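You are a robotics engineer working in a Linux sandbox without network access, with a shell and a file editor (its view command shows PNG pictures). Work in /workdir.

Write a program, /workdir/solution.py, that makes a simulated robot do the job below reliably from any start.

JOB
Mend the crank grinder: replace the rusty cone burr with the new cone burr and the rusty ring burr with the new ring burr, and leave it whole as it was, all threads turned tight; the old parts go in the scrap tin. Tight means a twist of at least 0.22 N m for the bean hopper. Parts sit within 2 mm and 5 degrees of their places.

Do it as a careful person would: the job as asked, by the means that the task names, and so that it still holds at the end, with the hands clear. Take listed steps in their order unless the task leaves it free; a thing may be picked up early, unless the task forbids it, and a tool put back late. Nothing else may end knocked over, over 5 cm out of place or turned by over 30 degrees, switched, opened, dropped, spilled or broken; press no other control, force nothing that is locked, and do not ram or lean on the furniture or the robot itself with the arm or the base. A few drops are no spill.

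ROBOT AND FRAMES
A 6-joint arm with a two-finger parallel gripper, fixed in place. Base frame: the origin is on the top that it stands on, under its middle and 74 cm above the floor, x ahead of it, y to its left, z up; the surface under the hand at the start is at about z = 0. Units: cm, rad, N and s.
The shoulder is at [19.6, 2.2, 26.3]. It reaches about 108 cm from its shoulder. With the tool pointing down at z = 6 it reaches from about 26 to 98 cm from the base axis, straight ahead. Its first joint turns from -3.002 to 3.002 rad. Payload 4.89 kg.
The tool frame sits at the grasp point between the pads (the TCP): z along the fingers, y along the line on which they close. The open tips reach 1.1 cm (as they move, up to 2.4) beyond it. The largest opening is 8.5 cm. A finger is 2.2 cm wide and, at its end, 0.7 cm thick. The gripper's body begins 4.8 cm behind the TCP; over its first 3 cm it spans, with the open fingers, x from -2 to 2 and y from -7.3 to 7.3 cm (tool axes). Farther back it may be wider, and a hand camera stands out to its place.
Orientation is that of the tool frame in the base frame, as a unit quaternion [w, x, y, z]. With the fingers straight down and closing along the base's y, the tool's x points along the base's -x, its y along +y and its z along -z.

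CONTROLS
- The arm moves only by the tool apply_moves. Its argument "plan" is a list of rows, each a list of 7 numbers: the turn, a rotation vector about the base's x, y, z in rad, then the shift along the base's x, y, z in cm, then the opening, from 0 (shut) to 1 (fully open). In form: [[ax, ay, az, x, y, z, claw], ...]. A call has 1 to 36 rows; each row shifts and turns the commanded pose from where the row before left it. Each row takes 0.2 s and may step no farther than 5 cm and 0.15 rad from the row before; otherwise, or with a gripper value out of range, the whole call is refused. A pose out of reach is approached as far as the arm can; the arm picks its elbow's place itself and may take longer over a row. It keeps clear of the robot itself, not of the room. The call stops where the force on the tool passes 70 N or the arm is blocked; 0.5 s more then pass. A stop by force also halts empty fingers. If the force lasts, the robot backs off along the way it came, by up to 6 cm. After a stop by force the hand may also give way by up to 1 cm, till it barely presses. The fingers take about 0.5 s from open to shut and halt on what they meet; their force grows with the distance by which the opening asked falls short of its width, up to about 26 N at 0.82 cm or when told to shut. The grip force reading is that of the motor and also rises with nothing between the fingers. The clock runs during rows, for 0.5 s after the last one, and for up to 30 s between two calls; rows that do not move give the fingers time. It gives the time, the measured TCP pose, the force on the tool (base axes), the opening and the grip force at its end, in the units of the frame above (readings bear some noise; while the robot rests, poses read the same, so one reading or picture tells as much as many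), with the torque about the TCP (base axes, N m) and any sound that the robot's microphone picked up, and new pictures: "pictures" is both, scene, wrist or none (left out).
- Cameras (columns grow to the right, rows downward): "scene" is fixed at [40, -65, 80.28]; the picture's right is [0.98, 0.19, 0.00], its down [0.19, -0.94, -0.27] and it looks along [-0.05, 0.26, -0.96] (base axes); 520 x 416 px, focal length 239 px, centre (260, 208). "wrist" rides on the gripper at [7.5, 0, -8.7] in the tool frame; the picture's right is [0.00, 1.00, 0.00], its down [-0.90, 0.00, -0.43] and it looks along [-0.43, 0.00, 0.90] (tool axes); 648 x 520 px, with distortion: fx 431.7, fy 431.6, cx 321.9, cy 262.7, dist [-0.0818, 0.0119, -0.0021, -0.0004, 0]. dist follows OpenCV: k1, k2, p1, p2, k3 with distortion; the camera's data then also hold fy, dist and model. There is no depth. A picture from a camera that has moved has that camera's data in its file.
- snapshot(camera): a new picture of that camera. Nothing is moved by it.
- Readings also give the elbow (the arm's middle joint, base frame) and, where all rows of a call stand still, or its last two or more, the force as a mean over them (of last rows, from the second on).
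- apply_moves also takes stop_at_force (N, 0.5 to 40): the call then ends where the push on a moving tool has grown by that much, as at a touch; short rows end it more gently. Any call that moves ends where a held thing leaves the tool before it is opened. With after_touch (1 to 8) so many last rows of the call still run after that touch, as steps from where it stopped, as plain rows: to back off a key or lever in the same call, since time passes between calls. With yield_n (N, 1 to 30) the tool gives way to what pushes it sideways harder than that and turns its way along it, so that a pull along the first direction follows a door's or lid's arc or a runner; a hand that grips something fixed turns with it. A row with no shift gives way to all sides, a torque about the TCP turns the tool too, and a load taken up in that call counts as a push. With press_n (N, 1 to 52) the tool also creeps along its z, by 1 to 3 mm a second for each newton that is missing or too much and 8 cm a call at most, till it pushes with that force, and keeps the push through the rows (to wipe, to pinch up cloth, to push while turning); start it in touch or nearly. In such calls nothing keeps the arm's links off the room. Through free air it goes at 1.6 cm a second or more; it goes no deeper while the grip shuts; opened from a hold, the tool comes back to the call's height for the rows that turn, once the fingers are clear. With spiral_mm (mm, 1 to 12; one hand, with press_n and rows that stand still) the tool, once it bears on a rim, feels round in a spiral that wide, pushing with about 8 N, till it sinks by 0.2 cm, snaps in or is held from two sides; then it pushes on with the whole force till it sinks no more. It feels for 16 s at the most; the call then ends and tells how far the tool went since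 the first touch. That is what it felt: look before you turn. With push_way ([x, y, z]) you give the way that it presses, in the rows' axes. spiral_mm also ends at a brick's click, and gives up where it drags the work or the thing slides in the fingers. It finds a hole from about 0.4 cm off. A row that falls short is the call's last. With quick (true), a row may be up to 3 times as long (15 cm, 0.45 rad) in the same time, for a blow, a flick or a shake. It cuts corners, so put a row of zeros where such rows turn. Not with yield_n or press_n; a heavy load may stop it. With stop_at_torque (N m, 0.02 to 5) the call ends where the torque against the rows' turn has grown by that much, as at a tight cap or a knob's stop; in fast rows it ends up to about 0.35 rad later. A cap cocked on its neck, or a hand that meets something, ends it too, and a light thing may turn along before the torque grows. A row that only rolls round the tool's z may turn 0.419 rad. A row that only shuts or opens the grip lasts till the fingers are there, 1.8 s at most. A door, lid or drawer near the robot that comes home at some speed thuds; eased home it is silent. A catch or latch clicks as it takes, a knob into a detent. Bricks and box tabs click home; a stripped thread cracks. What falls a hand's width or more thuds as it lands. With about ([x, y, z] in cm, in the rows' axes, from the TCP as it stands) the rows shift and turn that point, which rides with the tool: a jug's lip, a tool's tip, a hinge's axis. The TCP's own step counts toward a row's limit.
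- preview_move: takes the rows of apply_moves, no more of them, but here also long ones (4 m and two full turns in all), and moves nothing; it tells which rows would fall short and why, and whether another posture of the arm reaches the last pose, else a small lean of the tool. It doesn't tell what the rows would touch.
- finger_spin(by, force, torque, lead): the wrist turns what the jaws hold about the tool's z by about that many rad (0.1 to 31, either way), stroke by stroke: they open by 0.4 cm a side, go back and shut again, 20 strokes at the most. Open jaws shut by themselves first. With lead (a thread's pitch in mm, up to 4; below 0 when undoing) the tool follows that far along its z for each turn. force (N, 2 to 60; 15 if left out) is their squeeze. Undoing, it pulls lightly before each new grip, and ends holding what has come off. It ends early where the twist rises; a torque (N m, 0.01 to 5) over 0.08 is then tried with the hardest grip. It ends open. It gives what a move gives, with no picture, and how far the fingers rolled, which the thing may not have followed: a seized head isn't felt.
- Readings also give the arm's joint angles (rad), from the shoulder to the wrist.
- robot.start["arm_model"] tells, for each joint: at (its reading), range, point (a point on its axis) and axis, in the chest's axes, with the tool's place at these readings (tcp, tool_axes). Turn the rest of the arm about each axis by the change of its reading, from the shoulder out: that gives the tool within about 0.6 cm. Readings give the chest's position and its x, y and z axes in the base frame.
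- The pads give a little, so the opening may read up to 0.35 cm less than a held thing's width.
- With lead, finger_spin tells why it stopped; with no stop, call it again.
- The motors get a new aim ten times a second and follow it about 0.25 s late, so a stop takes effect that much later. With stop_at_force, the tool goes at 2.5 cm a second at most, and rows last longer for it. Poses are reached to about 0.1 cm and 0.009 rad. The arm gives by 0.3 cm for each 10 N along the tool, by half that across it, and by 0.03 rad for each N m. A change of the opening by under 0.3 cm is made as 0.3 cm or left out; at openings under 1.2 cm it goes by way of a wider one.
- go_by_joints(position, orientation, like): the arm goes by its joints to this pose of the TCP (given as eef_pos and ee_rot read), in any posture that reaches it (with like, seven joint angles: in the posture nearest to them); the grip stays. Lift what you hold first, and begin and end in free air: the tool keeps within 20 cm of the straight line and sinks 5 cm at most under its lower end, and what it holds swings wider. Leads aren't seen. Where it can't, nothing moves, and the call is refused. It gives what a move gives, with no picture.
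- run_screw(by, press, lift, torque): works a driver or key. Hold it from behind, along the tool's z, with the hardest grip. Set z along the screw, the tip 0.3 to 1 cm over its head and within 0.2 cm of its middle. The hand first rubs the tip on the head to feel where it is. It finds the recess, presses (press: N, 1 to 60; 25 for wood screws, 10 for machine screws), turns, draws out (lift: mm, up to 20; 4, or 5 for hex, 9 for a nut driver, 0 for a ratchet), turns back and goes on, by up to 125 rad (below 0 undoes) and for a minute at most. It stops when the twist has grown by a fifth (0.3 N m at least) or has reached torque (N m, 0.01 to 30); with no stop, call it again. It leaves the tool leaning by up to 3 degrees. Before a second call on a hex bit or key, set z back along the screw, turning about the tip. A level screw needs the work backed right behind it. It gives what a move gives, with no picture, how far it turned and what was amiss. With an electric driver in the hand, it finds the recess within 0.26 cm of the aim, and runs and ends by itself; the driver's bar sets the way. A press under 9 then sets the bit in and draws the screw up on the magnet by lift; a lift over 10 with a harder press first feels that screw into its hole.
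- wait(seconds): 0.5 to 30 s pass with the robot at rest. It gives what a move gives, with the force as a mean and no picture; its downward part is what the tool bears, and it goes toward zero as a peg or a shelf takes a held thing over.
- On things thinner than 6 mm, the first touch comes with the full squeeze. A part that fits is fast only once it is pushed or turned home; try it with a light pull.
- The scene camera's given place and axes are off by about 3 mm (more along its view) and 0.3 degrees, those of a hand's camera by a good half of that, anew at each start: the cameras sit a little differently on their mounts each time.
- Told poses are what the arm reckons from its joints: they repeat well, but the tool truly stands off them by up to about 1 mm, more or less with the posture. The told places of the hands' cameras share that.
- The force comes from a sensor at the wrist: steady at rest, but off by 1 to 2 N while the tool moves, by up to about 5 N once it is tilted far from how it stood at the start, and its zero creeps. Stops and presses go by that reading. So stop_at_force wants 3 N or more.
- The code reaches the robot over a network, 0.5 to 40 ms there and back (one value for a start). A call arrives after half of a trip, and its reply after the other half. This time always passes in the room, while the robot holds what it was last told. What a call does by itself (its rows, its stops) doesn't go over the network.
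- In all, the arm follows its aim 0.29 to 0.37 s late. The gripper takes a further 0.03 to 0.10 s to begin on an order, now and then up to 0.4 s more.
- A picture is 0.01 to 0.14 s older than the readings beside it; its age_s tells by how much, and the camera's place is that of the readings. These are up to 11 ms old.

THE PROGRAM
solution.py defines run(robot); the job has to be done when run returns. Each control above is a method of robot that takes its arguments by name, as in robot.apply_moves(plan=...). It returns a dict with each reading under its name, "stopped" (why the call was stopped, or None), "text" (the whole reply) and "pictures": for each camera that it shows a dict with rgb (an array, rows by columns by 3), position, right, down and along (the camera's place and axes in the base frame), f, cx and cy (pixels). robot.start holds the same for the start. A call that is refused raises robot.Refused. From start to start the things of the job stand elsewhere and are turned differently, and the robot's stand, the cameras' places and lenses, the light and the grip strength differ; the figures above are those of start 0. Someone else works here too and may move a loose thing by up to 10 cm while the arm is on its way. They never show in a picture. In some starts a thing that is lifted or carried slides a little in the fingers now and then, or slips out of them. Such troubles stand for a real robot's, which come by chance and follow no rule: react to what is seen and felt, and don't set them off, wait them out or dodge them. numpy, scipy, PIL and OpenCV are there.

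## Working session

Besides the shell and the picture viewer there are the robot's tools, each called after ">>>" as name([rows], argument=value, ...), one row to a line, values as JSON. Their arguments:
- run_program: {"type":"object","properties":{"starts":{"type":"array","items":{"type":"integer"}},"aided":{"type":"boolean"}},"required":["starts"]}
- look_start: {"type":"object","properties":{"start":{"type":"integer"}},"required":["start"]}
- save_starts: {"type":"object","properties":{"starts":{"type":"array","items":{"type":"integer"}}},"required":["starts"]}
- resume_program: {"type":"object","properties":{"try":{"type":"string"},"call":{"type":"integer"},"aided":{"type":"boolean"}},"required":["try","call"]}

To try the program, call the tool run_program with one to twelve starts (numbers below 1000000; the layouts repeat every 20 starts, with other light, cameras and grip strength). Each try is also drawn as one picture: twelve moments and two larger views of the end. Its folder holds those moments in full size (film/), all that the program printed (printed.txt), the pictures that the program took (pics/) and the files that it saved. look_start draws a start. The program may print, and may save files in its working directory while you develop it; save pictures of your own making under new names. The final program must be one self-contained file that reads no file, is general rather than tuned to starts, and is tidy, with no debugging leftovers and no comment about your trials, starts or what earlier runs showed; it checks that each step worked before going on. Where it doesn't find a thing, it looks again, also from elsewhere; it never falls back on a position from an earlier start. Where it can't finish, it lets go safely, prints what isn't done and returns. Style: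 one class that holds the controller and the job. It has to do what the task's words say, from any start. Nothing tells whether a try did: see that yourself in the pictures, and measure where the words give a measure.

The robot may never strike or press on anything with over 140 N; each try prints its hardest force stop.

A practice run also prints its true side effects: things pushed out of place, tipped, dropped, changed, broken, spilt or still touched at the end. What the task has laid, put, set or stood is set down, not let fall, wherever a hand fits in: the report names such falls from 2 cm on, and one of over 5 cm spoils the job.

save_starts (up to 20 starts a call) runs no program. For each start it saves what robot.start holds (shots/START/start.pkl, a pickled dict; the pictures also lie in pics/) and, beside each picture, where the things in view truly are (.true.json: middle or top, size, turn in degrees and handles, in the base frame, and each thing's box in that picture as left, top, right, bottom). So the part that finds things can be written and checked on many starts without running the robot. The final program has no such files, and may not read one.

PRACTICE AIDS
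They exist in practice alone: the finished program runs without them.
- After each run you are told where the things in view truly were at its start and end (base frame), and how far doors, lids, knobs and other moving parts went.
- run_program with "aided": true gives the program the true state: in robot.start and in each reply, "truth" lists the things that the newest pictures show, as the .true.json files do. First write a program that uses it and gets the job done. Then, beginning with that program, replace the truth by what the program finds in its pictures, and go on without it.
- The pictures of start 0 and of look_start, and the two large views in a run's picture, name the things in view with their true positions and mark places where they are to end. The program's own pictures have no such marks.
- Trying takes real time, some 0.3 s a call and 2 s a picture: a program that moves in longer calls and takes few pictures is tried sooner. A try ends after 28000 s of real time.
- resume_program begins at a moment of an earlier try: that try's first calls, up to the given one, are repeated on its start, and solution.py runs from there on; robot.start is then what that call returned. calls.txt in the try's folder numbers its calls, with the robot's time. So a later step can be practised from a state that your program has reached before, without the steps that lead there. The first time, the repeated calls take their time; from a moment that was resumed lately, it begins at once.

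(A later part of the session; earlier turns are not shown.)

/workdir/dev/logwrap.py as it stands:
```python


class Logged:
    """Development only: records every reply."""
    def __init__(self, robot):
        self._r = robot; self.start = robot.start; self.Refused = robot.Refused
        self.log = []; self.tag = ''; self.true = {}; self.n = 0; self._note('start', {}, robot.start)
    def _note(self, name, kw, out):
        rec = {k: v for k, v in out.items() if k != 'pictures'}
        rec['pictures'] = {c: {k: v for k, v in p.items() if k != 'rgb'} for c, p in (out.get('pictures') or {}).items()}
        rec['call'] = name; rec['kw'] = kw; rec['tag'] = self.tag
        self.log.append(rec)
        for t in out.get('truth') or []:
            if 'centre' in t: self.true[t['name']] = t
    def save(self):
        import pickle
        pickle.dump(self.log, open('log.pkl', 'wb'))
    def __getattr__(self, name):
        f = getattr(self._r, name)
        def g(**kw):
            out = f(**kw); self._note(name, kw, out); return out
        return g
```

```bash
                turned = [(rot(UP * angle) @ body.axes, 0 * UP) for angle in np.arange(-0.7, 0.71, 0.05)]
                trials += self.scan(views[-2:], body, spots, turned, others)[:4]
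                for trial in trials[1:]:
                    self.fit(views, [(trial, spread)], others, reach=6)
            ratings = [self.rating(views, trial, others)[0] for trial in trials]
            best = trials[np.argmax(ratings)]
            body.known = max(ratings) > FAIR
            stayed &= body.known and np.linalg.norm(best.place - body.place) < 0.6
            if body.known and body is self.grinder:
                self.shift_grinder(best, views)
            elif body.known:
                put(body, best)
        return stayed

    def shift_grinder(self, found, views):
        """Takes on the grinder's new pose, best told by its neck, and moves what sits in it along."""
        neck, others = thing("grinder", [NECK], found.place, found.axes), self.standing(self.grinder)
        close = [view for view in views if np.linalg.norm(view.position - middle_of(neck)) < NEAR + 5]
        self.fit(close, [(neck, (0.1, 0.1, 1e-3, 1e-4, 1e-4, 1e-4))], others, reach=3)
        rating, count = self.rating(close, neck, others)
        if rating > FAIR and count > 40:
            found = neck
        elif np.linalg.norm(found.place - self.grinder.place) < 0.15:
            return
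        if np.linalg.norm(found.place - self.grinder.place) > 0.3:
            for part in others:
                if self.on_axis(part, 1.0):
                    put(part, compose(found, compose(inverse(self.grinder), part)))
        put(self.grinder, found)

    def on_axis(self, body, within):
        x, y, z = to_local(self.grinder, body.place)
        return np.hypot(x, y) < within and z > SEAT - 1

    def find_fixtures(self):
        for body in (self.grinder, self.tin):
            for length in (FAR, OVERVIEW):
                if not body.known:
                    self.track(self.look_at(middle_of(body), length, 2))
            if not body.known:
                raise Setback(f"the {body.name} is not to be seen")

    def refine(self, part, trial, views):
        """Fits a trial pose of the part to the views; gives its rating, or 0 if it shows another part."""
        others = self.standing(part)
        self.fit(views, [(trial, (0.3, 0.3, 0.3, 0.15, 0.15, 1e-4))], others, reach=3)
        if tilt_of(trial) < 0.045:
            put(trial, pose(middle_of(trial) - part.shapes[0].middle, np.eye(3)))
            self.fit(views, [(trial, (0.1, 0.1, 0.1, 1e-4, 1e-4, 1e-4))], others, reach=2)
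        return self.rating(views, trial, others)[0] * (self.is_rusty(views, trial) == part.rusty or part is self.hopper)

    def search(self, part, views, middle, reach, tilts, step=0.2):
        """Seeks the part round middle, resting on anything at any of the tilts; gives the best rating and pose."""
        tops = [(self.board, BOARD), (self.grinder, PLATE)] + [(self.tin, TIN_FLOOR)] * self.tin.known
        head = to_world(self.grinder, np.vstack([
            grid(np.arange(-4.2, 4.2, step), np.arange(-4.2, 8.7, step), [SEAT]),
            grid(np.arange(-2.8, 2.8, step), np.arange(-2.8, 2.8, step), np.arange(SEAT + 0.3, 15.6, 0.3))]))
        spots = np.vstack([self.ground(middle, reach, step, tops), head[(abs(head - middle)[:, :2] < reach).all(1)]])
        postures = [(axes, lowest_point(part, axes)) for axes in leanings(tilts)]
        trials = self.scan(views, part, spots, postures, self.standing(part))[:12]
        return max([(self.refine(part, trial, views), trial) for trial in trials] + [(0, part)],
                   key=lambda pair: pair[0])

    def inspect(self, part):
        """Measures the part from close by where it is believed to be; tells whether it is there."""
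        part.views = self.look_at(middle_of(part), NEAR, 2)
        self.track(part.views)
        trial = thing(part.name, part.shapes, part.place, part.axes)
        best = self.refine(part, trial, part.views), trial
        for tilts in ([0], np.linspace(0, np.pi, 19)):
            if best[0] < GOOD:
                reach = 0.8 + np.linalg.norm(part.shapes[0].half)
                best = max(best, self.search(part, part.views, middle_of(part), reach, tilts, 0.15),
                           key=lambda pair: pair[0])
        part.known = best[0] > FAIR
        if part.known:
            put(part, best[1])
        return part.known

    def locate(self, part):
        """Finds the part: where it was last, else round there, else farther and farther away."""
        if part.known and self.inspect(part):
            return
        last = middle_of(part) * [1, 1, 0] + 3 * UP
        areas = to_world(self.board, grid(np.arange(-36, 37, 18), np.arange(-36, 19, 18), [3]))
        for middle in [last, *sorted(areas, key=lambda area: np.linalg.norm(area - last))]:
            if not 25 < np.linalg.norm(middle) < 100 or distance(self.leaflet, middle) < 0:
                continue
            views = self.look_at(middle, FAR, 3)
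            self.track(views)
            searches = [[0], [part.lying, np.pi], np.linspace(0.22, 2.7, 12)]
            for tilts in searches[:3 if np.linalg.norm(middle - last) < 20 else 2]:
                rating, trial = self.search(part, views, middle, 13, tilts)
                if rating > (FAINT if len(tilts) > 2 else FAIR):
                    put(part, trial)
                    if self.inspect(part):
                        return
        raise RuntimeError(f"the {part.name} is nowhere to be seen")

    def overviews(self):
        """Views in which to seek the board: from the fixed camera, and from the hand as it goes round."""
        yield self.make_view(self.robot.start["pictures"]["scene"])
        bearing = np.arctan2(self.tool.place[1], self.tool.place[0])
        yield self.look()
        for angle in sorted(np.arange(-1.8, 1.9, 0.6), key=lambda angle: abs(angle - bearing)):
            yield from self.look_at(rot(UP * angle) @ [58, 0, 5], OVERVIEW, 1)
            yield self.make_view(self.robot.snapshot(camera="scene")["pictures"]["scene"])

    def find_board(self):
        """Finds the board and gives the hand camera's view of it."""
        for overview in self.overviews():
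            rating, guess = self.seek_board(overview, (0, 0), 95)
            if rating > FAINT:
                views = self.look_at(guess.place + 5 * UP, OVERVIEW, 1)
                rating, board = self.seek_board(views[0], guess.place, 10)
                if rating > FAIR:
                    put(self.board, board)
                    put(self.leaflet, board)
                    self.board.known = self.leaflet.known = True
                    return views
        raise RuntimeError("the grinder is nowhere to be seen")

    def survey(self):
        """Finds everything, and how the hand camera sits on its mount by rolling it over the hopper."""
        views = self.find_board()
        put(self.grinder, self.board)
        put(self.tin, compose(self.board, pose((17.5, -3, BOARD_TOP), np.eye(3))))
        above = self.board.place + 30 * UP
        for roll in (-2.3, -0.8, 0.8, 2.3):
            self.travel(pose(above, wrist_frame(above, -UP)[0] @ rot(UP * roll)))
            views.append(self.look())
        flat = (0.5, 0.5, 0.02, 1e-4, 1e-4, 0.02)
        self.fit(views, [(self.board, flat)], [self.grinder], reach=8, calibrate=True)
        put(self.grinder, self.board)
        self.track(views)
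        self.find_fixtures()
        for part in (self.hopper, self.old_ring, self.old_cone):
            put(part, raised(self.grinder, part.sits))
            part.known = True
        self.fit(views, [(self.hopper, (0.2, 0.2, 0.03, 1e-4, 1e-4, 1e-4))], reach=5)
        if self.rating(views, self.hopper)[0] > FAINT:
            self.fit(views, [(self.board, flat), (self.hopper, (0.2, 0.2, 0.03, 1e-4, 1e-4, 1e-4))],
                     [self.grinder, self.hopper], reach=4, calibrate=True)
        label = to_world(self.board, LABEL.middle)
        views = views[1:] + self.look_at(label, FAR + 4, 2)
        for part in (self.new_cone, self.new_ring):
            rating, trial = self.search(part, views, self.board.place, 34, [0])
            part.known = rating > FAIR
            put(part, trial if part.known else pose(label, np.eye(3)))
            if not part.known:
                self.locate(part)

E
cat > src/e_job.py <<'E'
    # Handling

    def standoff(self, part):
        """How far the hand must draw back for its tips to be well clear of the part."""
        return 2 * part.shapes[0].half[2] - part.grip_heights[0] + part.bite + 2.5

    def skew(self):
        """The angle between the held part's axis and the fingers."""
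        return np.arccos(np.clip(-self.grip.axes[2, 2], -1, 1))

    def grasps(self, part):
        """Ways to take the part across its axis; from straight above it is best."""
        axis, profile = part.axes[:, 2], part.shapes[0].outer
        level = unit(np.cross(UP, axis)) if abs(axis[2]) < 0.999 else unit(np.cross([1, 0, 0], axis))
        options = []
        for around, slant in grid(np.arange(24) * np.pi / 12, np.radians(np.arange(-170, 181, 10))):
            closing = rot(axis * around) @ level
            along = -rot(closing * slant) @ axis
            lean = np.arccos(np.clip(-along[2], -1, 1))
            if lean > MOST_LEAN or (slant and self.on_axis(part, 0.5) and tilt_of(part) < 0.1):
                continue
            height = np.interp(abs(slant), (0, np.pi / 2, np.pi), part.grip_heights)
            width = 2 * np.interp(height - part.bite, *profile.T)
            place = part.place + height * axis - (finger_tip(width) - part.bite) * along
            axes = np.stack([np.cross(closing, along), closing, along], 1)
            cost = lean if part.rusty else 0.5 * lean + 3 * bool(slant) + 2 * abs(slant)
            for higher, spare in grid((0, 0.3, 0.6) if slant else [0], (2.4, 1.1)):
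                options.append((cost + 0.3 * abs(slant) + 2 * higher - 0.6 * spare, pose(place + UP * higher, axes),
                                [min(width + spare, FULL_OPENING), width]))
        return options

    def pick_up(self, part):
        standoff = self.standoff(part)
        grasp, opening = self.choose(self.grasps(part), standoff, target=part)
        self.travel(backed(grasp, standoff))
        self.set_opening(opening)
        view, before = self.look(), part.place
        stayed = self.track([view])
        self.fit([*part.views, view], [(part, (0.1, 0.1, 0.1, 1e-3, 1e-3, 1e-4))], self.standing(), reach=3)
        if not stayed or self.rating([view], part, self.standing())[0] < FAINT:
            raise Setback("something has been moved")
        grasp.place += part.place - before
        self.move(backed(grasp, standoff - 1))
        if self.move(grasp, 0.5, stop_at_force=7):
            raise Setback("the hand met something on its way in")
        part.fastened = False
        if part is self.hopper and self.on_axis(part, 0.5):
            self.set_opening(0)
            self.take_hold(part)
            self.held = None
            if "come off" not in self.spin(-1):
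                raise Setback("it has not come off its thread")
            put(part, compose(self.tool, self.grip))
        self.set_opening(0)
        self.take_hold(part)
        self.move(backed(self.aim, standoff), 2)

    def take_hold(self, part):
        """Checks that the shut fingers hold the part, which they centre and square between them."""
        if not self.grips(part):
            raise Setback("the fingers missed it")
        axis = unit(part.axes[:, 2] @ self.tool.axes * [1, 0, 1])
        axes = np.stack([np.cross([0, 1, 0], axis), [0, 1, 0], axis], 1)
        middle = to_local(self.tool, middle_of(part)) * [1, 0, 1]
        self.held, self.grip = part, pose(middle - axes @ part.shapes[0].middle, axes)

    def bring_over(self, targets, height):
        """Carries the held part to that height over the best of the targets (cost, pose), and gives that one."""
        part, standoff = self.held, self.standoff(self.held)
        options = [(cost, compose(target, inverse(self.grip)), [min(self.opening + 1.2, FULL_OPENING), self.opening])
                   for cost, target in targets]
        goal, _ = self.choose([option for option in options if -option[1].axes[2, 2] > np.cos(MOST_LEAN)], standoff)
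        target, grip = compose(goal, self.grip), self.grip
        self.travel(raised(goal, height))
        if not self.track([self.look()]):
            raise Setback("something has been moved")
        if abs(rotvec(grip.axes.T @ self.grip.axes)).max() > 0.06 or np.linalg.norm(grip.place - self.grip.place) > 0.4:
            raise Setback(f"the {part.name} has shifted in the fingers")
        return target

    def lower(self, target, beyond, force=4):
        """Lowers the held part till it touches, at most beyond target; tells how far above target it is then."""
        goal = compose(target, inverse(self.grip))
        above = self.aim.place[2] - goal.place[2]
        touched = False
        if above > 1.5:
            self.move(raised(goal, above - 0.3))
            touched = self.move(raised(goal, 0.7), 0.5, stop_at_force=force + 1)
        if not touched:
            self.move(raised(goal, -beyond), 0.2, stop_at_force=force)
        return self.held.place[2] - target.place[2]

    def let_go(self):
        part, self.held = self.held, None
        part.known = True
        self.set_opening(self.opening + 1.2)
        self.move(backed(self.aim, self.standoff(part)), 2)

    def set_down(self, spots, room_wanted):
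        """Sets the held part down on a spot with room round it, upright if the hand can, and else lying."""
        part = self.held
        room = np.min([distance(body, spots + UP) for body in self.standing() if body is not self.tin
                       or not self.in_tin(spots[0])], 0)
        costs = 0.6 * np.maximum(room_wanted - room, 0) + 0.03 * np.linalg.norm(spots - part.place, axis=1)
        targets = []
        for k in [k for k in np.argsort(costs) if room[k] > part.shapes[0].half[0] + 0.4][:12]:
            for penalty, tilt in ((0, 0), (8, part.lying), (8, -part.lying)):
                for yaw in np.arange(16) * np.pi / 8:
                    axes = rot(UP * yaw) @ rot([0, tilt, 0])
                    targets.append((costs[k] + penalty, pose(spots[k] - lowest_point(part, axes), axes)))
        if self.lower(self.bring_over(targets, self.standoff(part)), 1.5) > 0.7:
            raise Setback("something is in the way")
        self.let_go()

    def in_tin(self, point):
        x, y, z = to_local(self.tin, point)
        return abs(x) < TIN_FLOOR.half[0] and abs(y) < TIN_FLOOR.half[1] and z < 5

    def park(self):
        spots = to_world(self.board, grid(np.arange(-20, 21, 2), np.arange(-11.5, 14, 2), [BOARD_TOP]))
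        self.set_down(spots[[not self.in_tin(spot) for spot in spots]], 11)

    def scrap(self):
        self.set_down(to_world(self.tin, grid((0, -1.5, 1.5), (-3.4, 0, 3.4), [0.4])), 4.5)

    def bring_to_axis(self):
        """Lowers the held part onto the burr axis, with room left for the wrist to turn it."""
        part = self.held
        seat = raised(self.grinder, part.sits)
        targets = [pose(seat.place, rot(UP * yaw)) for yaw in np.arange(24) * np.pi / 12]
        targets = [(0, target) for target in targets if 0.5 < abs(roll_of(compose(target, inverse(self.grip)))) < 2.3]
        target = self.bring_over(targets, HOVER_HEIGHT - part.sits)
        self.lower(pose(self.grinder.place + UP * part.meets, target.axes), part.meets - part.sits + 0.4, 5)

    def above_seat(self, part):
        return part.place[2] - part.sits

    def turn(self, angle, step, **options):
        """Turns the held part about its own place; tells whether it met a stop."""
        centre, angles = self.held.place, np.linspace(0, angle, int(abs(angle) / step) + 2)
        return self.follow([pose(centre + rot(UP * a) @ (self.aim.place - centre), rot(UP * a) @ self.aim.axes)
                            for a in angles], **options)

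    def feel_for_key(self, way):
        """Turns the held burr under a light push till it sinks onto its key."""
        part, resting = self.held, self.above_seat(self.held)
        for _ in range(int(part.key_period / 0.4) + 2):
            if self.turn(0.4 * way, 0.04, press_n=5, stop_at_torque=0.1):
                self.turn(-0.04 * way, 0.04)
                return
            if self.above_seat(part) < resting - 0.25 or abs(roll_of(self.aim)) > MOST_ROLL - 0.1:
                return

    def seat(self):
        """Puts the held burr in its place, turned to the middle of its play."""
        part = self.held
        self.bring_to_axis()
        way = np.sign(roll_of(self.aim))
        if self.above_seat(part) > 0.25:
            self.feel_for_key(way)
            self.move(raised(self.aim, -self.above_seat(part) - 0.4), 0.2, stop_at_force=8)
        if self.above_seat(part) > 0.25:
            raise Setback("it does not go home")
        self.move(raised(self.aim, 0.15))
        if self.turn(way * (2 * part.key_play + 0.1), 0.02, stop_at_torque=0.07):
            self.turn(-way * (part.key_play + 0.01), 0.04)
        self.let_go()
        part.fastened = True

    def screw_on(self):
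        hopper = self.held
        self.bring_to_axis()
        if hopper.place[2] > hopper.meets + 0.3:
            raise Setback("it does not go onto the neck")
        self.held, hopper.known = None, True
        if self.skew() > 0.02 or abs(self.grip.place[0]) > 0.1:
            self.set_opening(FULL_OPENING - 1)
            self.move(pose([*self.grinder.place[:2], self.aim.place[2]], rot(swing(self.aim.axes[:, 2], -UP)) @ self.aim.axes))
        hopper.fastened = "torque asked" in self.spin(1, torque=TIGHTENING_TORQUE)
        put(hopper, raised(self.grinder, hopper.sits))
        self.set_opening(FULL_OPENING)
        self.move(backed(self.aim, self.standoff(hopper) + 1), 2)

    def fit_in(self):
        """Installs the held part; one that is held askew is first stood up, to be taken again from above."""
        if self.skew() > 0.1:
            self.park()
        elif self.held is self.hopper:
            self.screw_on()
        else:
            self.seat()

    # The job

    def is_parked(self, part):
        return (tilt_of(part) < 0.1 and part.place[2] < BOARD_TOP + 0.3
                and all(distance(body, middle_of(part)) > 5 for body in self.standing(part)))

    def is_scrapped(self, part):
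        points = to_local(self.tin, to_world(part, skin(part.shapes[0], 1.2)))
        return (abs(points[:, :2]) < TIN_FLOOR.half[:2] + 0.2).all() and points[:, 2].min() < 1.0

    def is_installed(self, part):
        return (part.fastened and self.on_axis(part, 0.2) and tilt_of(part) < 0.06
                and abs(self.above_seat(part)) < 0.2)

    def back_off(self):
        """Frees the hand after a setback and lifts it clear."""
        if not self.held and self.opening > 0.8:
            self.set_opening(max(self.opening + 1.5 * (self.claw == 0), self.claw * FULL_OPENING))
        if self.aim.place[2] < 26:
            self.move(backed(self.aim, 5), 2)

    def carry_out(self, part, deliver, is_done):
        """Takes the part and delivers it, again after any setback, till it is seen to be where it belongs."""
        self.setbacks, troubled = 0, False
        for _ in range(ATTEMPTS):
            try:
                if troubled:
                    self.back_off()
                troubled = False
                self.find_fixtures()
                if not self.held:
                    self.locate(part)
                    if is_done(part):
                        return
                    self.pick_up(part)
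                deliver()
            except Setback as reason:
                print(f"Trying again with the {part.name}: {reason}.")
                self.setbacks, troubled = self.setbacks + 1, True
        raise RuntimeError(f"too many setbacks with the {part.name}")

    def withdraw(self):
        """Sets down whatever is still held and takes the open hand away."""
        for _ in range(3):
            try:
                self.back_off()
                if self.held:
                    self.park()
                self.set_opening(FULL_OPENING)
                self.move(raised(self.aim, max(32 - self.aim.place[2], 0)))
                return
            except (Setback, self.robot.Refused):
                self.setbacks += 1
        print("The hand could not be taken clear.")

    def mend(self):
        steps = [("take the hopper off", self.hopper, self.park, self.is_parked),
                 ("put the rusty ring burr in the tin", self.old_ring, self.scrap, self.is_scrapped),
                 ("put the rusty cone burr in the tin", self.old_cone, self.scrap, self.is_scrapped),
                 ("fit the new cone burr", self.new_cone, self.fit_in, self.is_installed),
                 ("fit the new ring burr", self.new_ring, self.fit_in, self.is_installed),
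                 ("screw the hopper on tight", self.hopper, self.fit_in, self.is_installed),
                 ("check that the rusty ring burr is still in the tin", self.old_ring, self.scrap, self.is_scrapped),
                 ("check that the rusty cone burr is still in the tin", self.old_cone, self.scrap, self.is_scrapped)]
        try:
            self.survey()
            while steps:
                self.carry_out(*steps[0][1:])
                steps.pop(0)
            print("The grinder is mended.")
        except (RuntimeError, Setback, self.robot.Refused) as reason:
            print(f"Stopped: {reason}. Not done: {'; '.join(step[0] for step in steps)}.")
        self.withdraw()


def run(robot):
    GrinderMender(robot).mend()
E
cat > dev/devtail.py <<'E'


# ---- development only
import time as _time, pickle as _pickle, traceback as _tb
np.set_printoptions(precision=2, suppress=True, linewidth=200)
def _cmp(m, b):
    name = {'grinder': 'crank grinder', 'board': 'grinder repair board'}.get(b.name, b.name)
    t = m.robot.true.get(name)
    if not t: return '(no truth)'
    c = np.array(t['centre'])
    mine = to_world(b, [0, 1.5, 8.25]) if b.name == 'grinder' else to_world(b, [0, 0, 1.1]) if b.name == 'scrap tin' else middle_of(b)
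    return 'err %s tilt %.1f/%s yaw %s z0 %s' % (mine - c, np.degrees(tilt_of(b)), t.get('tilt'), t.get('yaw'), t.get('foot_top_z', [None])[0])
def _trace(name, after):
    f = getattr(GrinderMender, name)
    def g(self, *a, **k):
        old = self.robot.tag; self.robot.tag = name + ':' + (a[0].name if a and hasattr(a[0], 'name') else self.held.name if self.held else '')
        tag = self.robot.tag; t0 = _time.process_time(); held = self.held
        try: out = f(self, *a, **k)
        finally: self.robot.tag = old
        txt = after(self, a, out, held)
        if txt is not None: print('  [%d p%d t%.0f c%.1f] %s %s' % (len(self.robot.log) - 1, sum(len(r['pictures']) for r in self.robot.log), max(r.get('time', 0) for r in self.robot.log[-3:]), _time.process_time() - t0, tag, txt), flush=True)
        return out
    setattr(GrinderMender, name, g)
def _G(m, b): return to_local(m.board, middle_of(b))
_trace('seek_board', lambda m, a, o, h: '%.2f %s' % (o[0], o[1] and o[1].place))
_trace('survey', lambda m, a, o, h: 'mount %s %s | ' % (m.mount[:3], np.degrees(m.mount[3:])) + ' | '.join(b.name + ' ' + _cmp(m, b) for b in (m.grinder, m.tin, m.hopper, m.new_cone, m.new_ring)))
_trace('search', lambda m, a, o, h: '%d tilts reach %.0f: %.2f at G%s %s' % (len(a[4]), a[3], o[0], _G(m, o[1]), _cmp(m, o[1])))
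_trace('inspect', lambda m, a, o, h: '%s %.2f G%s z %.2f %s' % (o, m.rating(a[0].views, a[0], m.standing(a[0]))[0], _G(m, a[0]), a[0].place[2], _cmp(m, a[0])) + (' | grinder ' + _cmp(m, m.grinder) + ' off %s' % to_local(m.grinder, a[0].place)[:2] if m.on_axis(a[0], 1) else ''))
_trace('track', lambda m, a, o, h: None if o else 'MOVED grinder %s %s tin %s %s' % (m.grinder.known, _cmp(m, m.grinder), m.tin.known, _cmp(m, m.tin)))
_trace('measure_grip', lambda m, a, o, h: '%.2f grip %s skew %.1f %s' % (m.rating([a[0]], h)[0], m.grip.place, np.degrees(m.skew()), _cmp(m, h)))
_trace('pick_up', lambda m, a, o, h: 'w %.2f grip %s skew %.1f lean %.0f roll %.1f' % (m.opening, m.grip.place, np.degrees(m.skew()), 180 - np.degrees(tilt_of(m.tool)), roll_of(m.tool)))
_trace('lower', lambda m, a, o, h: 'above %.2f z %.2f' % (o, h.place[2]))
_trace('turn', lambda m, a, o, h: None if not o and 'press' in str(m.robot.log[-1]['kw']) else '%.2f %s roll %.3f above %.2f T %s %s' % (a[0], o, roll_of(m.tool), m.above_seat(h), m.robot.log[-1]['ft_torque'], (m.robot.log[-1]['stopped'] or '')[:50]))
_trace('spin', lambda m, a, o, h: '%s %s' % (o, [r.get('fingers rolled') for r in m.robot.log[-3:] if r['call'] == 'finger_spin']))
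def run(robot):
    t0 = _time.time(); r = Logged(robot); m = GrinderMender(r)
    try:
        _prepare(m)
        m.mend()
    except Exception: _tb.print_exc()
    finally: r.save(); print('real %.0f cpu %.0f' % (_time.time() - t0, _time.process_time()))
def _prepare(m): pass
E
cat > build.sh <<'E'
#!/bin/bash
# ./build.sh final | dev [extra.py]
cd /workdir
cat src/a_*.py > /tmp/final.py; echo >> /tmp/final.py; cat src/[b-y]_*.py >> /tmp/final.py
if [ "$1" = final ]; then cp /tmp/final.py solution.py; else cat /tmp/final.py dev/logwrap.py dev/devtail.py $2 > solution.py; fi
python3 -m py_compile solution.py && wc -l /tmp/final.py
E
chmod +x build.sh; ./build.sh dev
cat > /tmp/a.py <<'E'
from off import *
import json,time,pickle,glob,types
for s in range(20):
    st=pickle.load(open(f'shots/{s}/start.pkl','rb'))
    m=S.GrinderMender(types.SimpleNamespace(start=st))
    T={}
    for f in glob.glob(f'shots/{s}/pics/*.true.json'):
        j=json.load(open(f)); 
        for t in (j if isinstance(j,list) else j['things']): T[t['name']]=t
    v=m.make_view(st['pictures']['scene']); t=time.time()
    r,g=m.seek_board(v,(0,0),95); t=time.time()-t
    h=T.get('bean hopper')
    print(s,'%.1f'%t,'%.2f d%.1f y%.0f'%(r,np.linalg.norm(g.place[:2]-h['centre'][:2]),np.degrees(S.wrap(S.rotvec(g.axes)[2]-np.radians(h['yaw'])))))
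E
./py /tmp/a.py
```

```text
1178 /tmp/final.py
0 3.5 0.85 d0.5 y-0
1 3.4 0.82 d0.7 y0
2 3.9 0.84 d0.5 y0
3 4.3 0.88 d0.6 y0
4 4.5 0.70 d0.9 y-0
5 4.5 0.89 d0.6 y1
6 4.7 0.86 d0.2 y-0
7 4.6 0.89 d0.4 y0
8 4.7 0.81 d0.3 y-0
9 4.2 0.86 d0.7 y0
10 4.2 0.90 d0.2 y0
11 4.1 0.81 d0.8 y-0
12 4.1 0.90 d0.6 y-0
13 3.9 0.82 d0.6 y0
14 3.6 0.91 d0.4 y0
15 3.5 0.86 d0.0 y-0
16 3.1 0.90 d0.7 y-0
17 3.3 0.83 d0.8 y-0
18 3.6 0.89 d0.4 y0
19 4.5 0.89 d0.3 y-0
```

```bash
cd /workdir && ls && cat build.sh && wc -l src/* && cat src/a_geometry.py
```

```text
__pycache__
build.sh
dev
montage.py
pics
py
runs
shots
solution.py
src
start0
view
#!/bin/bash
# ./build.sh final | dev [extra.py]
cd /workdir
cat src/a_*.py > /tmp/final.py; echo >> /tmp/final.py; cat src/[b-y]_*.py >> /tmp/final.py
if [ "$1" = final ]; then cp /tmp/final.py solution.py; else cat /tmp/final.py dev/logwrap.py dev/devtail.py $2 > solution.py; fi
python3 -m py_compile solution.py && wc -l /tmp/final.py
  334 src/a_geometry.py
  156 src/b_arm.py
  190 src/c_vision.py
  228 src/d_finding.py
  269 src/e_job.py
 1177 total
"""Replaces the rusty cone burr and ring burr of a crank grinder with the new ones.

Things are found by matching the edges of simple shapes against the camera pictures.
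Lengths are in cm, angles in rad, forces in N.
"""
import heapq
from functools import lru_cache
from types import SimpleNamespace

import cv2
import numpy as np
from scipy.spatial.transform import Rotation

UP = np.array([0.0, 0.0, 1.0])
DOWN = np.diag([-1.0, 1.0, -1.0])


def box(x, y, z, fillet=0.0, drawn=True):
    """A box between the given limits; one that is not drawn only hides and obstructs."""
    low, high = np.array([x, y, z], float).T
    return SimpleNamespace(is_box=True, middle=(low + high) / 2, half=(high - low) / 2,
                           fillet=fillet, drawn=drawn)


def lathe(outer, bore, rims):
    """A solid of revolution about z: its outer and inner profile and its sharp rims, as (z, radius)."""
    outer = np.array(outer, float)
    low, high, radius = outer[0, 0], outer[-1, 0], outer[:, 1].max()
    return SimpleNamespace(is_box=False, middle=UP * (low + high) / 2,
                           half=np.array([radius, radius, (high - low) / 2]),
                           outer=outer, bore=np.array(bore, float), rims=rims, drawn=True)


# The grinder's frame lies on the table under the burr axis: x toward the crank, y toward the back.
BOARD_TOP, PLATE_TOP, SEAT, NECK_TOP = 1.1, 3.0, 13.6, 14.9
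TABLE = box((-200, 200), (-200, 200), (-20, 0), drawn=False)
BOARD = box((-24, 24), (-15.5, 17.5), (0, BOARD_TOP), 0.05)
LABEL = box((-22, -12), (-8.5, 10.5), (1.14, 1.15))
LEAFLET = [box((10, 56), (19 + 3 * k, 39 - 3 * k), (0, 9 * k + 9), drawn=False) for k in range(3)]
NECK = lathe([(SEAT, 2.57), (NECK_TOP, 2.57)], [(SEAT, 2.27), (NECK_TOP, 2.27)],
             [(NECK_TOP, 2.57), (NECK_TOP, 2.27)])
PLATE = box((-5.95, 5.95), (-6.47, 9.47), (BOARD_TOP, PLATE_TOP), 0.7)
HEAD = box((-4.17, 4.17), (-4.17, 8.64), (9.0, 13.52), 0.6)
GRINDER = [PLATE, HEAD, NECK, box((-3, 3), (3.5, 8.5), (PLATE_TOP, 9.0), drawn=False),
           box((4, 9.5), (4.5, 7.1), (5.5, 12), drawn=False)]
TIN_RIM = box((-5.31, 5.31), (-7.31, 7.31), (1.84, 2.3), 0.14)
TIN_FLOOR = box((-5.2, 5.2), (-7.2, 7.2), (0, 0.4), drawn=False)
TIN_WALLS = [box(x, y, (0, 2.2), drawn=False)
             for x, y in (((-5.5, -5.2), (-7.5, 7.5)), ((5.2, 5.5), (-7.5, 7.5)),
                          ((-5.5, 5.5), (-7.5, -7.2)), ((-5.5, 5.5), (7.2, 7.5)))]

# A part's frame lies in the middle of its underside.
HOPPER = lathe([(0, 2.97), (8, 2.96)], [(0, 2.6), (2.8, 2.6), (2.81, 1.68), (3.2, 1.68), (3.21, 2.66), (8, 2.66)],
               [(0, 2.97), (0, 2.6), (2.7, 2.94), (3.2, 1.68), (8, 2.96), (8, 2.66)])
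RING = lathe([(0, 2.15), (3, 2.15)], [(0, 1.49), (3, 1.79)], [(0, 2.15), (0, 1.49), (3, 2.15), (3, 1.79)])
CONE = lathe([(0, 1.4), (1.8, 0.8), (3.3, 0.8), (3.4, 0.7)], [(0, -1), (3.4, -1)], [(0, 1.4), (3.3, 0.8), (3.4, 0.7)])

# How each kind is handled: the height of the grip on it when taken from above, from the side and from
# below, how far the finger tips reach past that height, its tilt when it lies, and where its underside
# first meets the grinder and finally sits.
HOPPER_KIND = dict(shapes=[HOPPER], grip_heights=(5.0, 5.0, 3.0), bite=1.2, lying=np.pi / 2, meets=14.7, sits=13.8)
RING_KIND = dict(shapes=[RING], grip_heights=(2.35, 2.5, 0.8), bite=0.8, lying=np.pi / 2, meets=NECK_TOP, sits=SEAT,
                 key_period=np.pi, key_play=0.035)
CONE_KIND = dict(shapes=[CONE], grip_heights=(2.6, 2.95, 0.5), bite=0.7, lying=1.75, meets=15.4, sits=SEAT,
                 key_period=np.pi / 3, key_play=0.16)
THREAD_PITCH_MM = 3
TIGHTENING_TORQUE = 0.32

# The hand and the arm.
FULL_OPENING = 8.5
CAMERA_PLACE = np.array([7.5, 0, -8.7])
CAMERA_SIGHT = np.array([-0.339, 0, 0.941])
MOUNT_SPREAD = (0.2, 0.2, 0.3, 0.004, 0.004, 0.004)
PIVOT = np.array([6.0, 0, 0])
SHOULDER_OFFSET, WRIST_LENGTH, LINK_RADIUS = 13.4, 24.2, 6.0
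MOST_ROLL, MOST_LEAN = 2.7, np.radians(52)
TRAVEL_HEIGHT, HOVER_HEIGHT = 15.0, 19.5
NEAR, FAR, OVERVIEW = 24.0, 36.0, 52.0

# Shares of an outline that the pictures must bear out.
FAINT, FAIR, GOOD = 0.28, 0.4, 0.55
RUST_REDNESS = 0.33
ATTEMPTS = 10

# Raised where a step went wrong and is to be tried again.
Setback = InterruptedError


def unit(v):
    return v / np.maximum(np.linalg.norm(v, axis=-1, keepdims=True), 1e-9)


def wrap(angle):
    return (angle + np.pi) % (2 * np.pi) - np.pi


def rot(vector):
    return Rotation.from_rotvec(vector).as_matrix()


def rotvec(matrix):
    return Rotation.from_matrix(matrix).as_rotvec()


def swing(a, b):
    """The smallest turn, as a rotation vector, that takes direction a to direction b."""
    normal = np.cross(a, b)
    return unit(normal) * np.arctan2(np.linalg.norm(normal), np.dot(a, b))


def grid(*axes):
    return np.stack(np.meshgrid(*axes, indexing="ij"), -1).reshape(-1, len(axes))


def pose(place, axes):
    return SimpleNamespace(place=np.array(place, float), axes=axes)


def thing(name, shapes, place=(0, 0, 0), axes=np.eye(3), known=False, **more):
    return SimpleNamespace(name=name, shapes=shapes, place=np.array(place, float), axes=axes, known=known, **more)


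def compose(a, b):
    return pose(to_world(a, b.place), a.axes @ b.axes)


def inverse(a):
    return pose(-a.place @ a.axes, a.axes.T)


def raised(a, height):
    return pose(a.place + UP * height, a.axes)


def backed(tool, length):
    return pose(tool.place - length * tool.axes[:, 2], tool.axes)


def put(body, at):
    body.place, body.axes = at.place.copy(), at.axes


def middle_of(body):
    return to_world(body, body.shapes[0].middle)


def tilt_of(body):
    return np.arccos(np.clip(body.axes[2, 2], -1, 1))


def to_local(body, points):
    return (points - body.place) @ body.axes


def to_world(body, points):
    return body.place + np.asarray(points, float) @ body.axes.T


def box_edges(shape, eye):
    """Points and tangents along the edges that bound a box as seen from eye."""
    offset, core = eye - shape.middle, shape.half - shape.fillet
    for k, i, j in ((0, 1, 2), (1, 2, 0), (2, 0, 1)):
        if core[k] < 1.5:
            continue
        tangent = np.eye(3)[k]
        steps = np.linspace(-1, 1, int(min(4 + 2 * core[k], 20))) * (core[k] - 1.0)
        for si, sj in ((-1, -1), (-1, 1), (1, -1), (1, 1)):
            if (si * offset[i] > shape.half[i]) != (sj * offset[j] > shape.half[j]):
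                side = si * np.eye(3)[i] + sj * np.eye(3)[j]
                normal = unit(np.cross(tangent, offset - side * core))
                start = shape.middle + side * core + shape.fillet * normal * np.sign(normal @ side)
                yield start + steps[:, None] * tangent, np.tile(tangent, (len(steps), 1))


def lathe_edges(shape, eye):
    """Points and tangents along the rims and the flanks of a solid of revolution."""
    for z, radius in shape.rims:
        a = np.linspace(0, 2 * np.pi, int(16 + 10 * radius), endpoint=False)
        yield (np.stack([radius * np.cos(a), radius * np.sin(a), z + 0 * a], 1),
               np.stack([-np.sin(a), np.cos(a), 0 * a], 1))
    for (z0, r0), (z1, r1) in zip(shape.outer, shape.outer[1:]):
        if z1 - z0 < 1.4:
            continue
        slope = (r1 - r0) / (z1 - z0)
        grazing = (r0 + slope * (eye[2] - z0)) / max(np.hypot(eye[0], eye[1]), 1e-6)
        if abs(grazing) < 0.9:
            count = int(2 + 2 * (z1 - z0) * np.hypot(eye[0], eye[1]) / np.linalg.norm(eye - shape.middle))
            steps = np.linspace(0.15, 0.85, count) * (z1 - z0)
            for a in np.arctan2(eye[1], eye[0]) + np.arccos(grazing) * np.array([-1, 1]):
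                outward = np.array([np.cos(a), np.sin(a), 0.0])
                tangent = slope * outward + UP
                yield r0 * outward + z0 * UP + steps[:, None] * tangent, np.tile(unit(tangent), (count, 1))


def hides(shape, points, eye):
    """Which of the points the shape hides from eye."""
    rays = unit(eye - points)
    if shape.is_box:
        half = np.maximum(shape.half - 0.3 * shape.fillet - 0.04, 0)
        ends = (shape.middle + np.array([-half, half])[:, None] - points) / np.where(rays == 0, 1e-9, rays)
        return np.maximum(ends.min(0).max(1), 0.1) < ends.max(0).min(1)
    size = np.linalg.norm(shape.half)
    steps = ((shape.middle - points) * rays).sum(1)[:, None] + np.linspace(-size, size, 48)
    spots = points[:, None] + steps[..., None] * rays[:, None]
    radius, z = np.hypot(spots[..., 0], spots[..., 1]), spots[..., 2]
    within = (steps > 0.03) & (abs(z - shape.middle[2]) < shape.half[2] - 0.03)
    under_skin = within & (radius < np.interp(z, *shape.outer.T) - 0.03)
    past_bore = within & (radius > np.interp(z, *shape.bore.T) + 0.03)
    return under_skin.any(1) & past_bore.any(1)


def hidden(bodies, points, eye):
    covered = np.zeros(len(points), bool)
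    for body in bodies:
        for shape in body.shapes:
            covered |= hides(shape, to_local(body, points), to_local(body, eye))
    return covered


def outline(body, eye, others=()):
    """The points and tangents of the body's edges that can be seen from eye."""
    pieces = [piece for shape in body.shapes if shape.drawn
              for piece in (box_edges if shape.is_box else lathe_edges)(shape, to_local(body, eye))]
    points, tangents = (np.concatenate(column) for column in zip(*pieces))
    points = to_world(body, points)
    seen = ~hidden([body, *others], points, eye)
    return points[seen], tangents[seen] @ body.axes.T


def distance(body, points):
    """How far the points lie outside the body; hollow parts count as filled."""
    local, gaps = to_local(body, points), []
    for shape in body.shapes:
        beyond = abs(local - shape.middle) - shape.half
        if not shape.is_box:
            radius = np.interp(local[..., 2], *shape.outer.T)
            beyond = np.stack([np.hypot(local[..., 0], local[..., 1]) - radius, beyond[..., 2]], -1)
        gaps.append(np.linalg.norm(np.maximum(beyond, 0), axis=-1) + np.minimum(beyond.max(-1), 0))
    return np.min(gaps, 0)


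def finger_tip(opening):
    return 2.4 - 1.3 * (max(opening - 1.2, 0) / 7.3) ** 2


def finger_boxes(opening):
    """The pads and links of both fingers, in the tool frame."""
    tip, inner = finger_tip(opening), opening / 2
    limits = [(1.1, inner, inner + 0.75, tip - 3.75, tip),
              (0.9, inner + 0.7, inner + 1.3, tip - 3.75, tip - 0.8),
              (1.4, inner + 0.3, inner + 3.1, tip - 6, tip - 3.6),
              (2.0, inner, max(inner + 3.1, 6.3), -8, tip - 5.4)]
    return [box((-x, x), sorted((side * y0, side * y1)), (z0, z1))
            for x, y0, y1, z0, z1 in limits for side in (-1, 1)]


def corners(shape):
    return shape.middle + shape.half * grid((-1, 1), (-1, 1), (-1, 1))


def lowest_point(part, axes):
    """From a part's origin to the point on which it would rest if it were turned like axes."""
    axis = axes[:, 2]
    downhill = unit(axis * axis[2] - UP) * (abs(axis[2]) < 0.999)
    rim = part.shapes[0].outer @ np.stack([axis, downhill])
    return rim[rim[:, 2] < rim[:, 2].min() + 0.03].mean(0)


def leanings(tilts):
    """Frames whose z leans by each of the tilts, all the way round."""
    return [rot(UP * a) @ rot([0, tilt, 0]) for tilt in tilts
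            for a in np.linspace(0, 2 * np.pi, max(round(24 * np.sin(tilt)), 1), endpoint=False)]


def skin(shape, spacing):
    """Points all over a shape."""
    if shape.is_box:
        return shape.middle + grid(*(np.linspace(-half, half, 2 + int(2 * half / spacing)) for half in shape.half))
    z, a = grid(np.linspace(*shape.outer[[0, -1], 0], 2 + int(2 * shape.half[2] / spacing)),
                np.arange(16) * np.pi / 8).T
    radius = np.interp(z, *shape.outer.T)
    return np.stack([radius * np.cos(a), radius * np.sin(a), z], 1)


@lru_cache(maxsize=None)
def hand_points(opening):
    """Points all over the fingers, the gripper's body and the camera, in the tool frame."""
    body = [box((-2, 2), (-4, 4), (-8, -4.8)), box((-5.6, -3.4), (-1.7, 1.7), (-11.8, -7.3)),
            box((3.8, 10.1), (-1.4, 1.4), (-12, -8.2)), lathe([(-20, 4), (-8, 3.8)], [], [])]
    return np.vstack([skin(shape, 1.2) for shape in finger_boxes(opening)] + [skin(shape, 1.8) for shape in body])


def wrist_frame(place, along):
    """For a tool at place that points along: its axes with the last joint at zero, and the elbow's axis."""
    wrist = place - WRIST_LENGTH * along - PIVOT
    bearing = np.arctan2(wrist[1], wrist[0]) - np.arcsin(min(SHOULDER_OFFSET / np.hypot(wrist[0], wrist[1]), 1))
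    sideways = np.array([-np.sin(bearing), np.cos(bearing), 0])
    x = unit(np.cross(sideways, along))
    return np.stack([x, np.cross(along, x), along], 1), sideways


def roll_of(tool):
    """The angle of the last joint."""
    return rotvec(wrist_frame(tool.place, tool.axes[:, 2])[0].T @ tool.axes)[2]


def link_points(tool):
    """Points along the middle of the wrist's links and the lower forearm."""
    axes, sideways = wrist_frame(tool.place, tool.axes[:, 2])
    wrist = tool.place - WRIST_LENGTH * tool.axes[:, 2]
    knee = wrist + 10 * axes[:, 0]
    forearm = knee - 12.7 * sideways
    joints = [wrist, knee, forearm, forearm + 15 * unit(PIVOT + 65 * UP - forearm)]
    return np.vstack([np.linspace(a, b, 4) for a, b in zip(joints, joints[1:])])


def path(start, goal, step, turn):
    """Poses from start to goal that go round the arm's base and keep the wrist's roll within its range."""
    def state(tool):
        x, y, z = tool.place
        return np.array([np.hypot(x, y), np.arctan2(y, x), z, roll_of(tool), *swing(-UP, tool.axes[:, 2])])

    def poses(count):
        for radius, bearing, z, roll, *lean in np.linspace(state(start), state(goal), count + 1):
            place = np.array([radius * np.cos(bearing), radius * np.sin(bearing), z])
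            yield pose(place, wrist_frame(place, rot(lean) @ -UP)[0] @ rot(UP * roll))

    rough = rows_along(list(poses(8)))
    most = max(np.linalg.norm(rough[:, 3:], axis=1).max() / step, np.linalg.norm(rough[:, :3], axis=1).max() / turn)
    return list(poses(int(8 * most) + 1))


def rows_along(poses):
    return np.array([[*rotvec(b.axes @ a.axes.T), *(b.place - a.place)] for a, b in zip(poses, poses[1:])])
```

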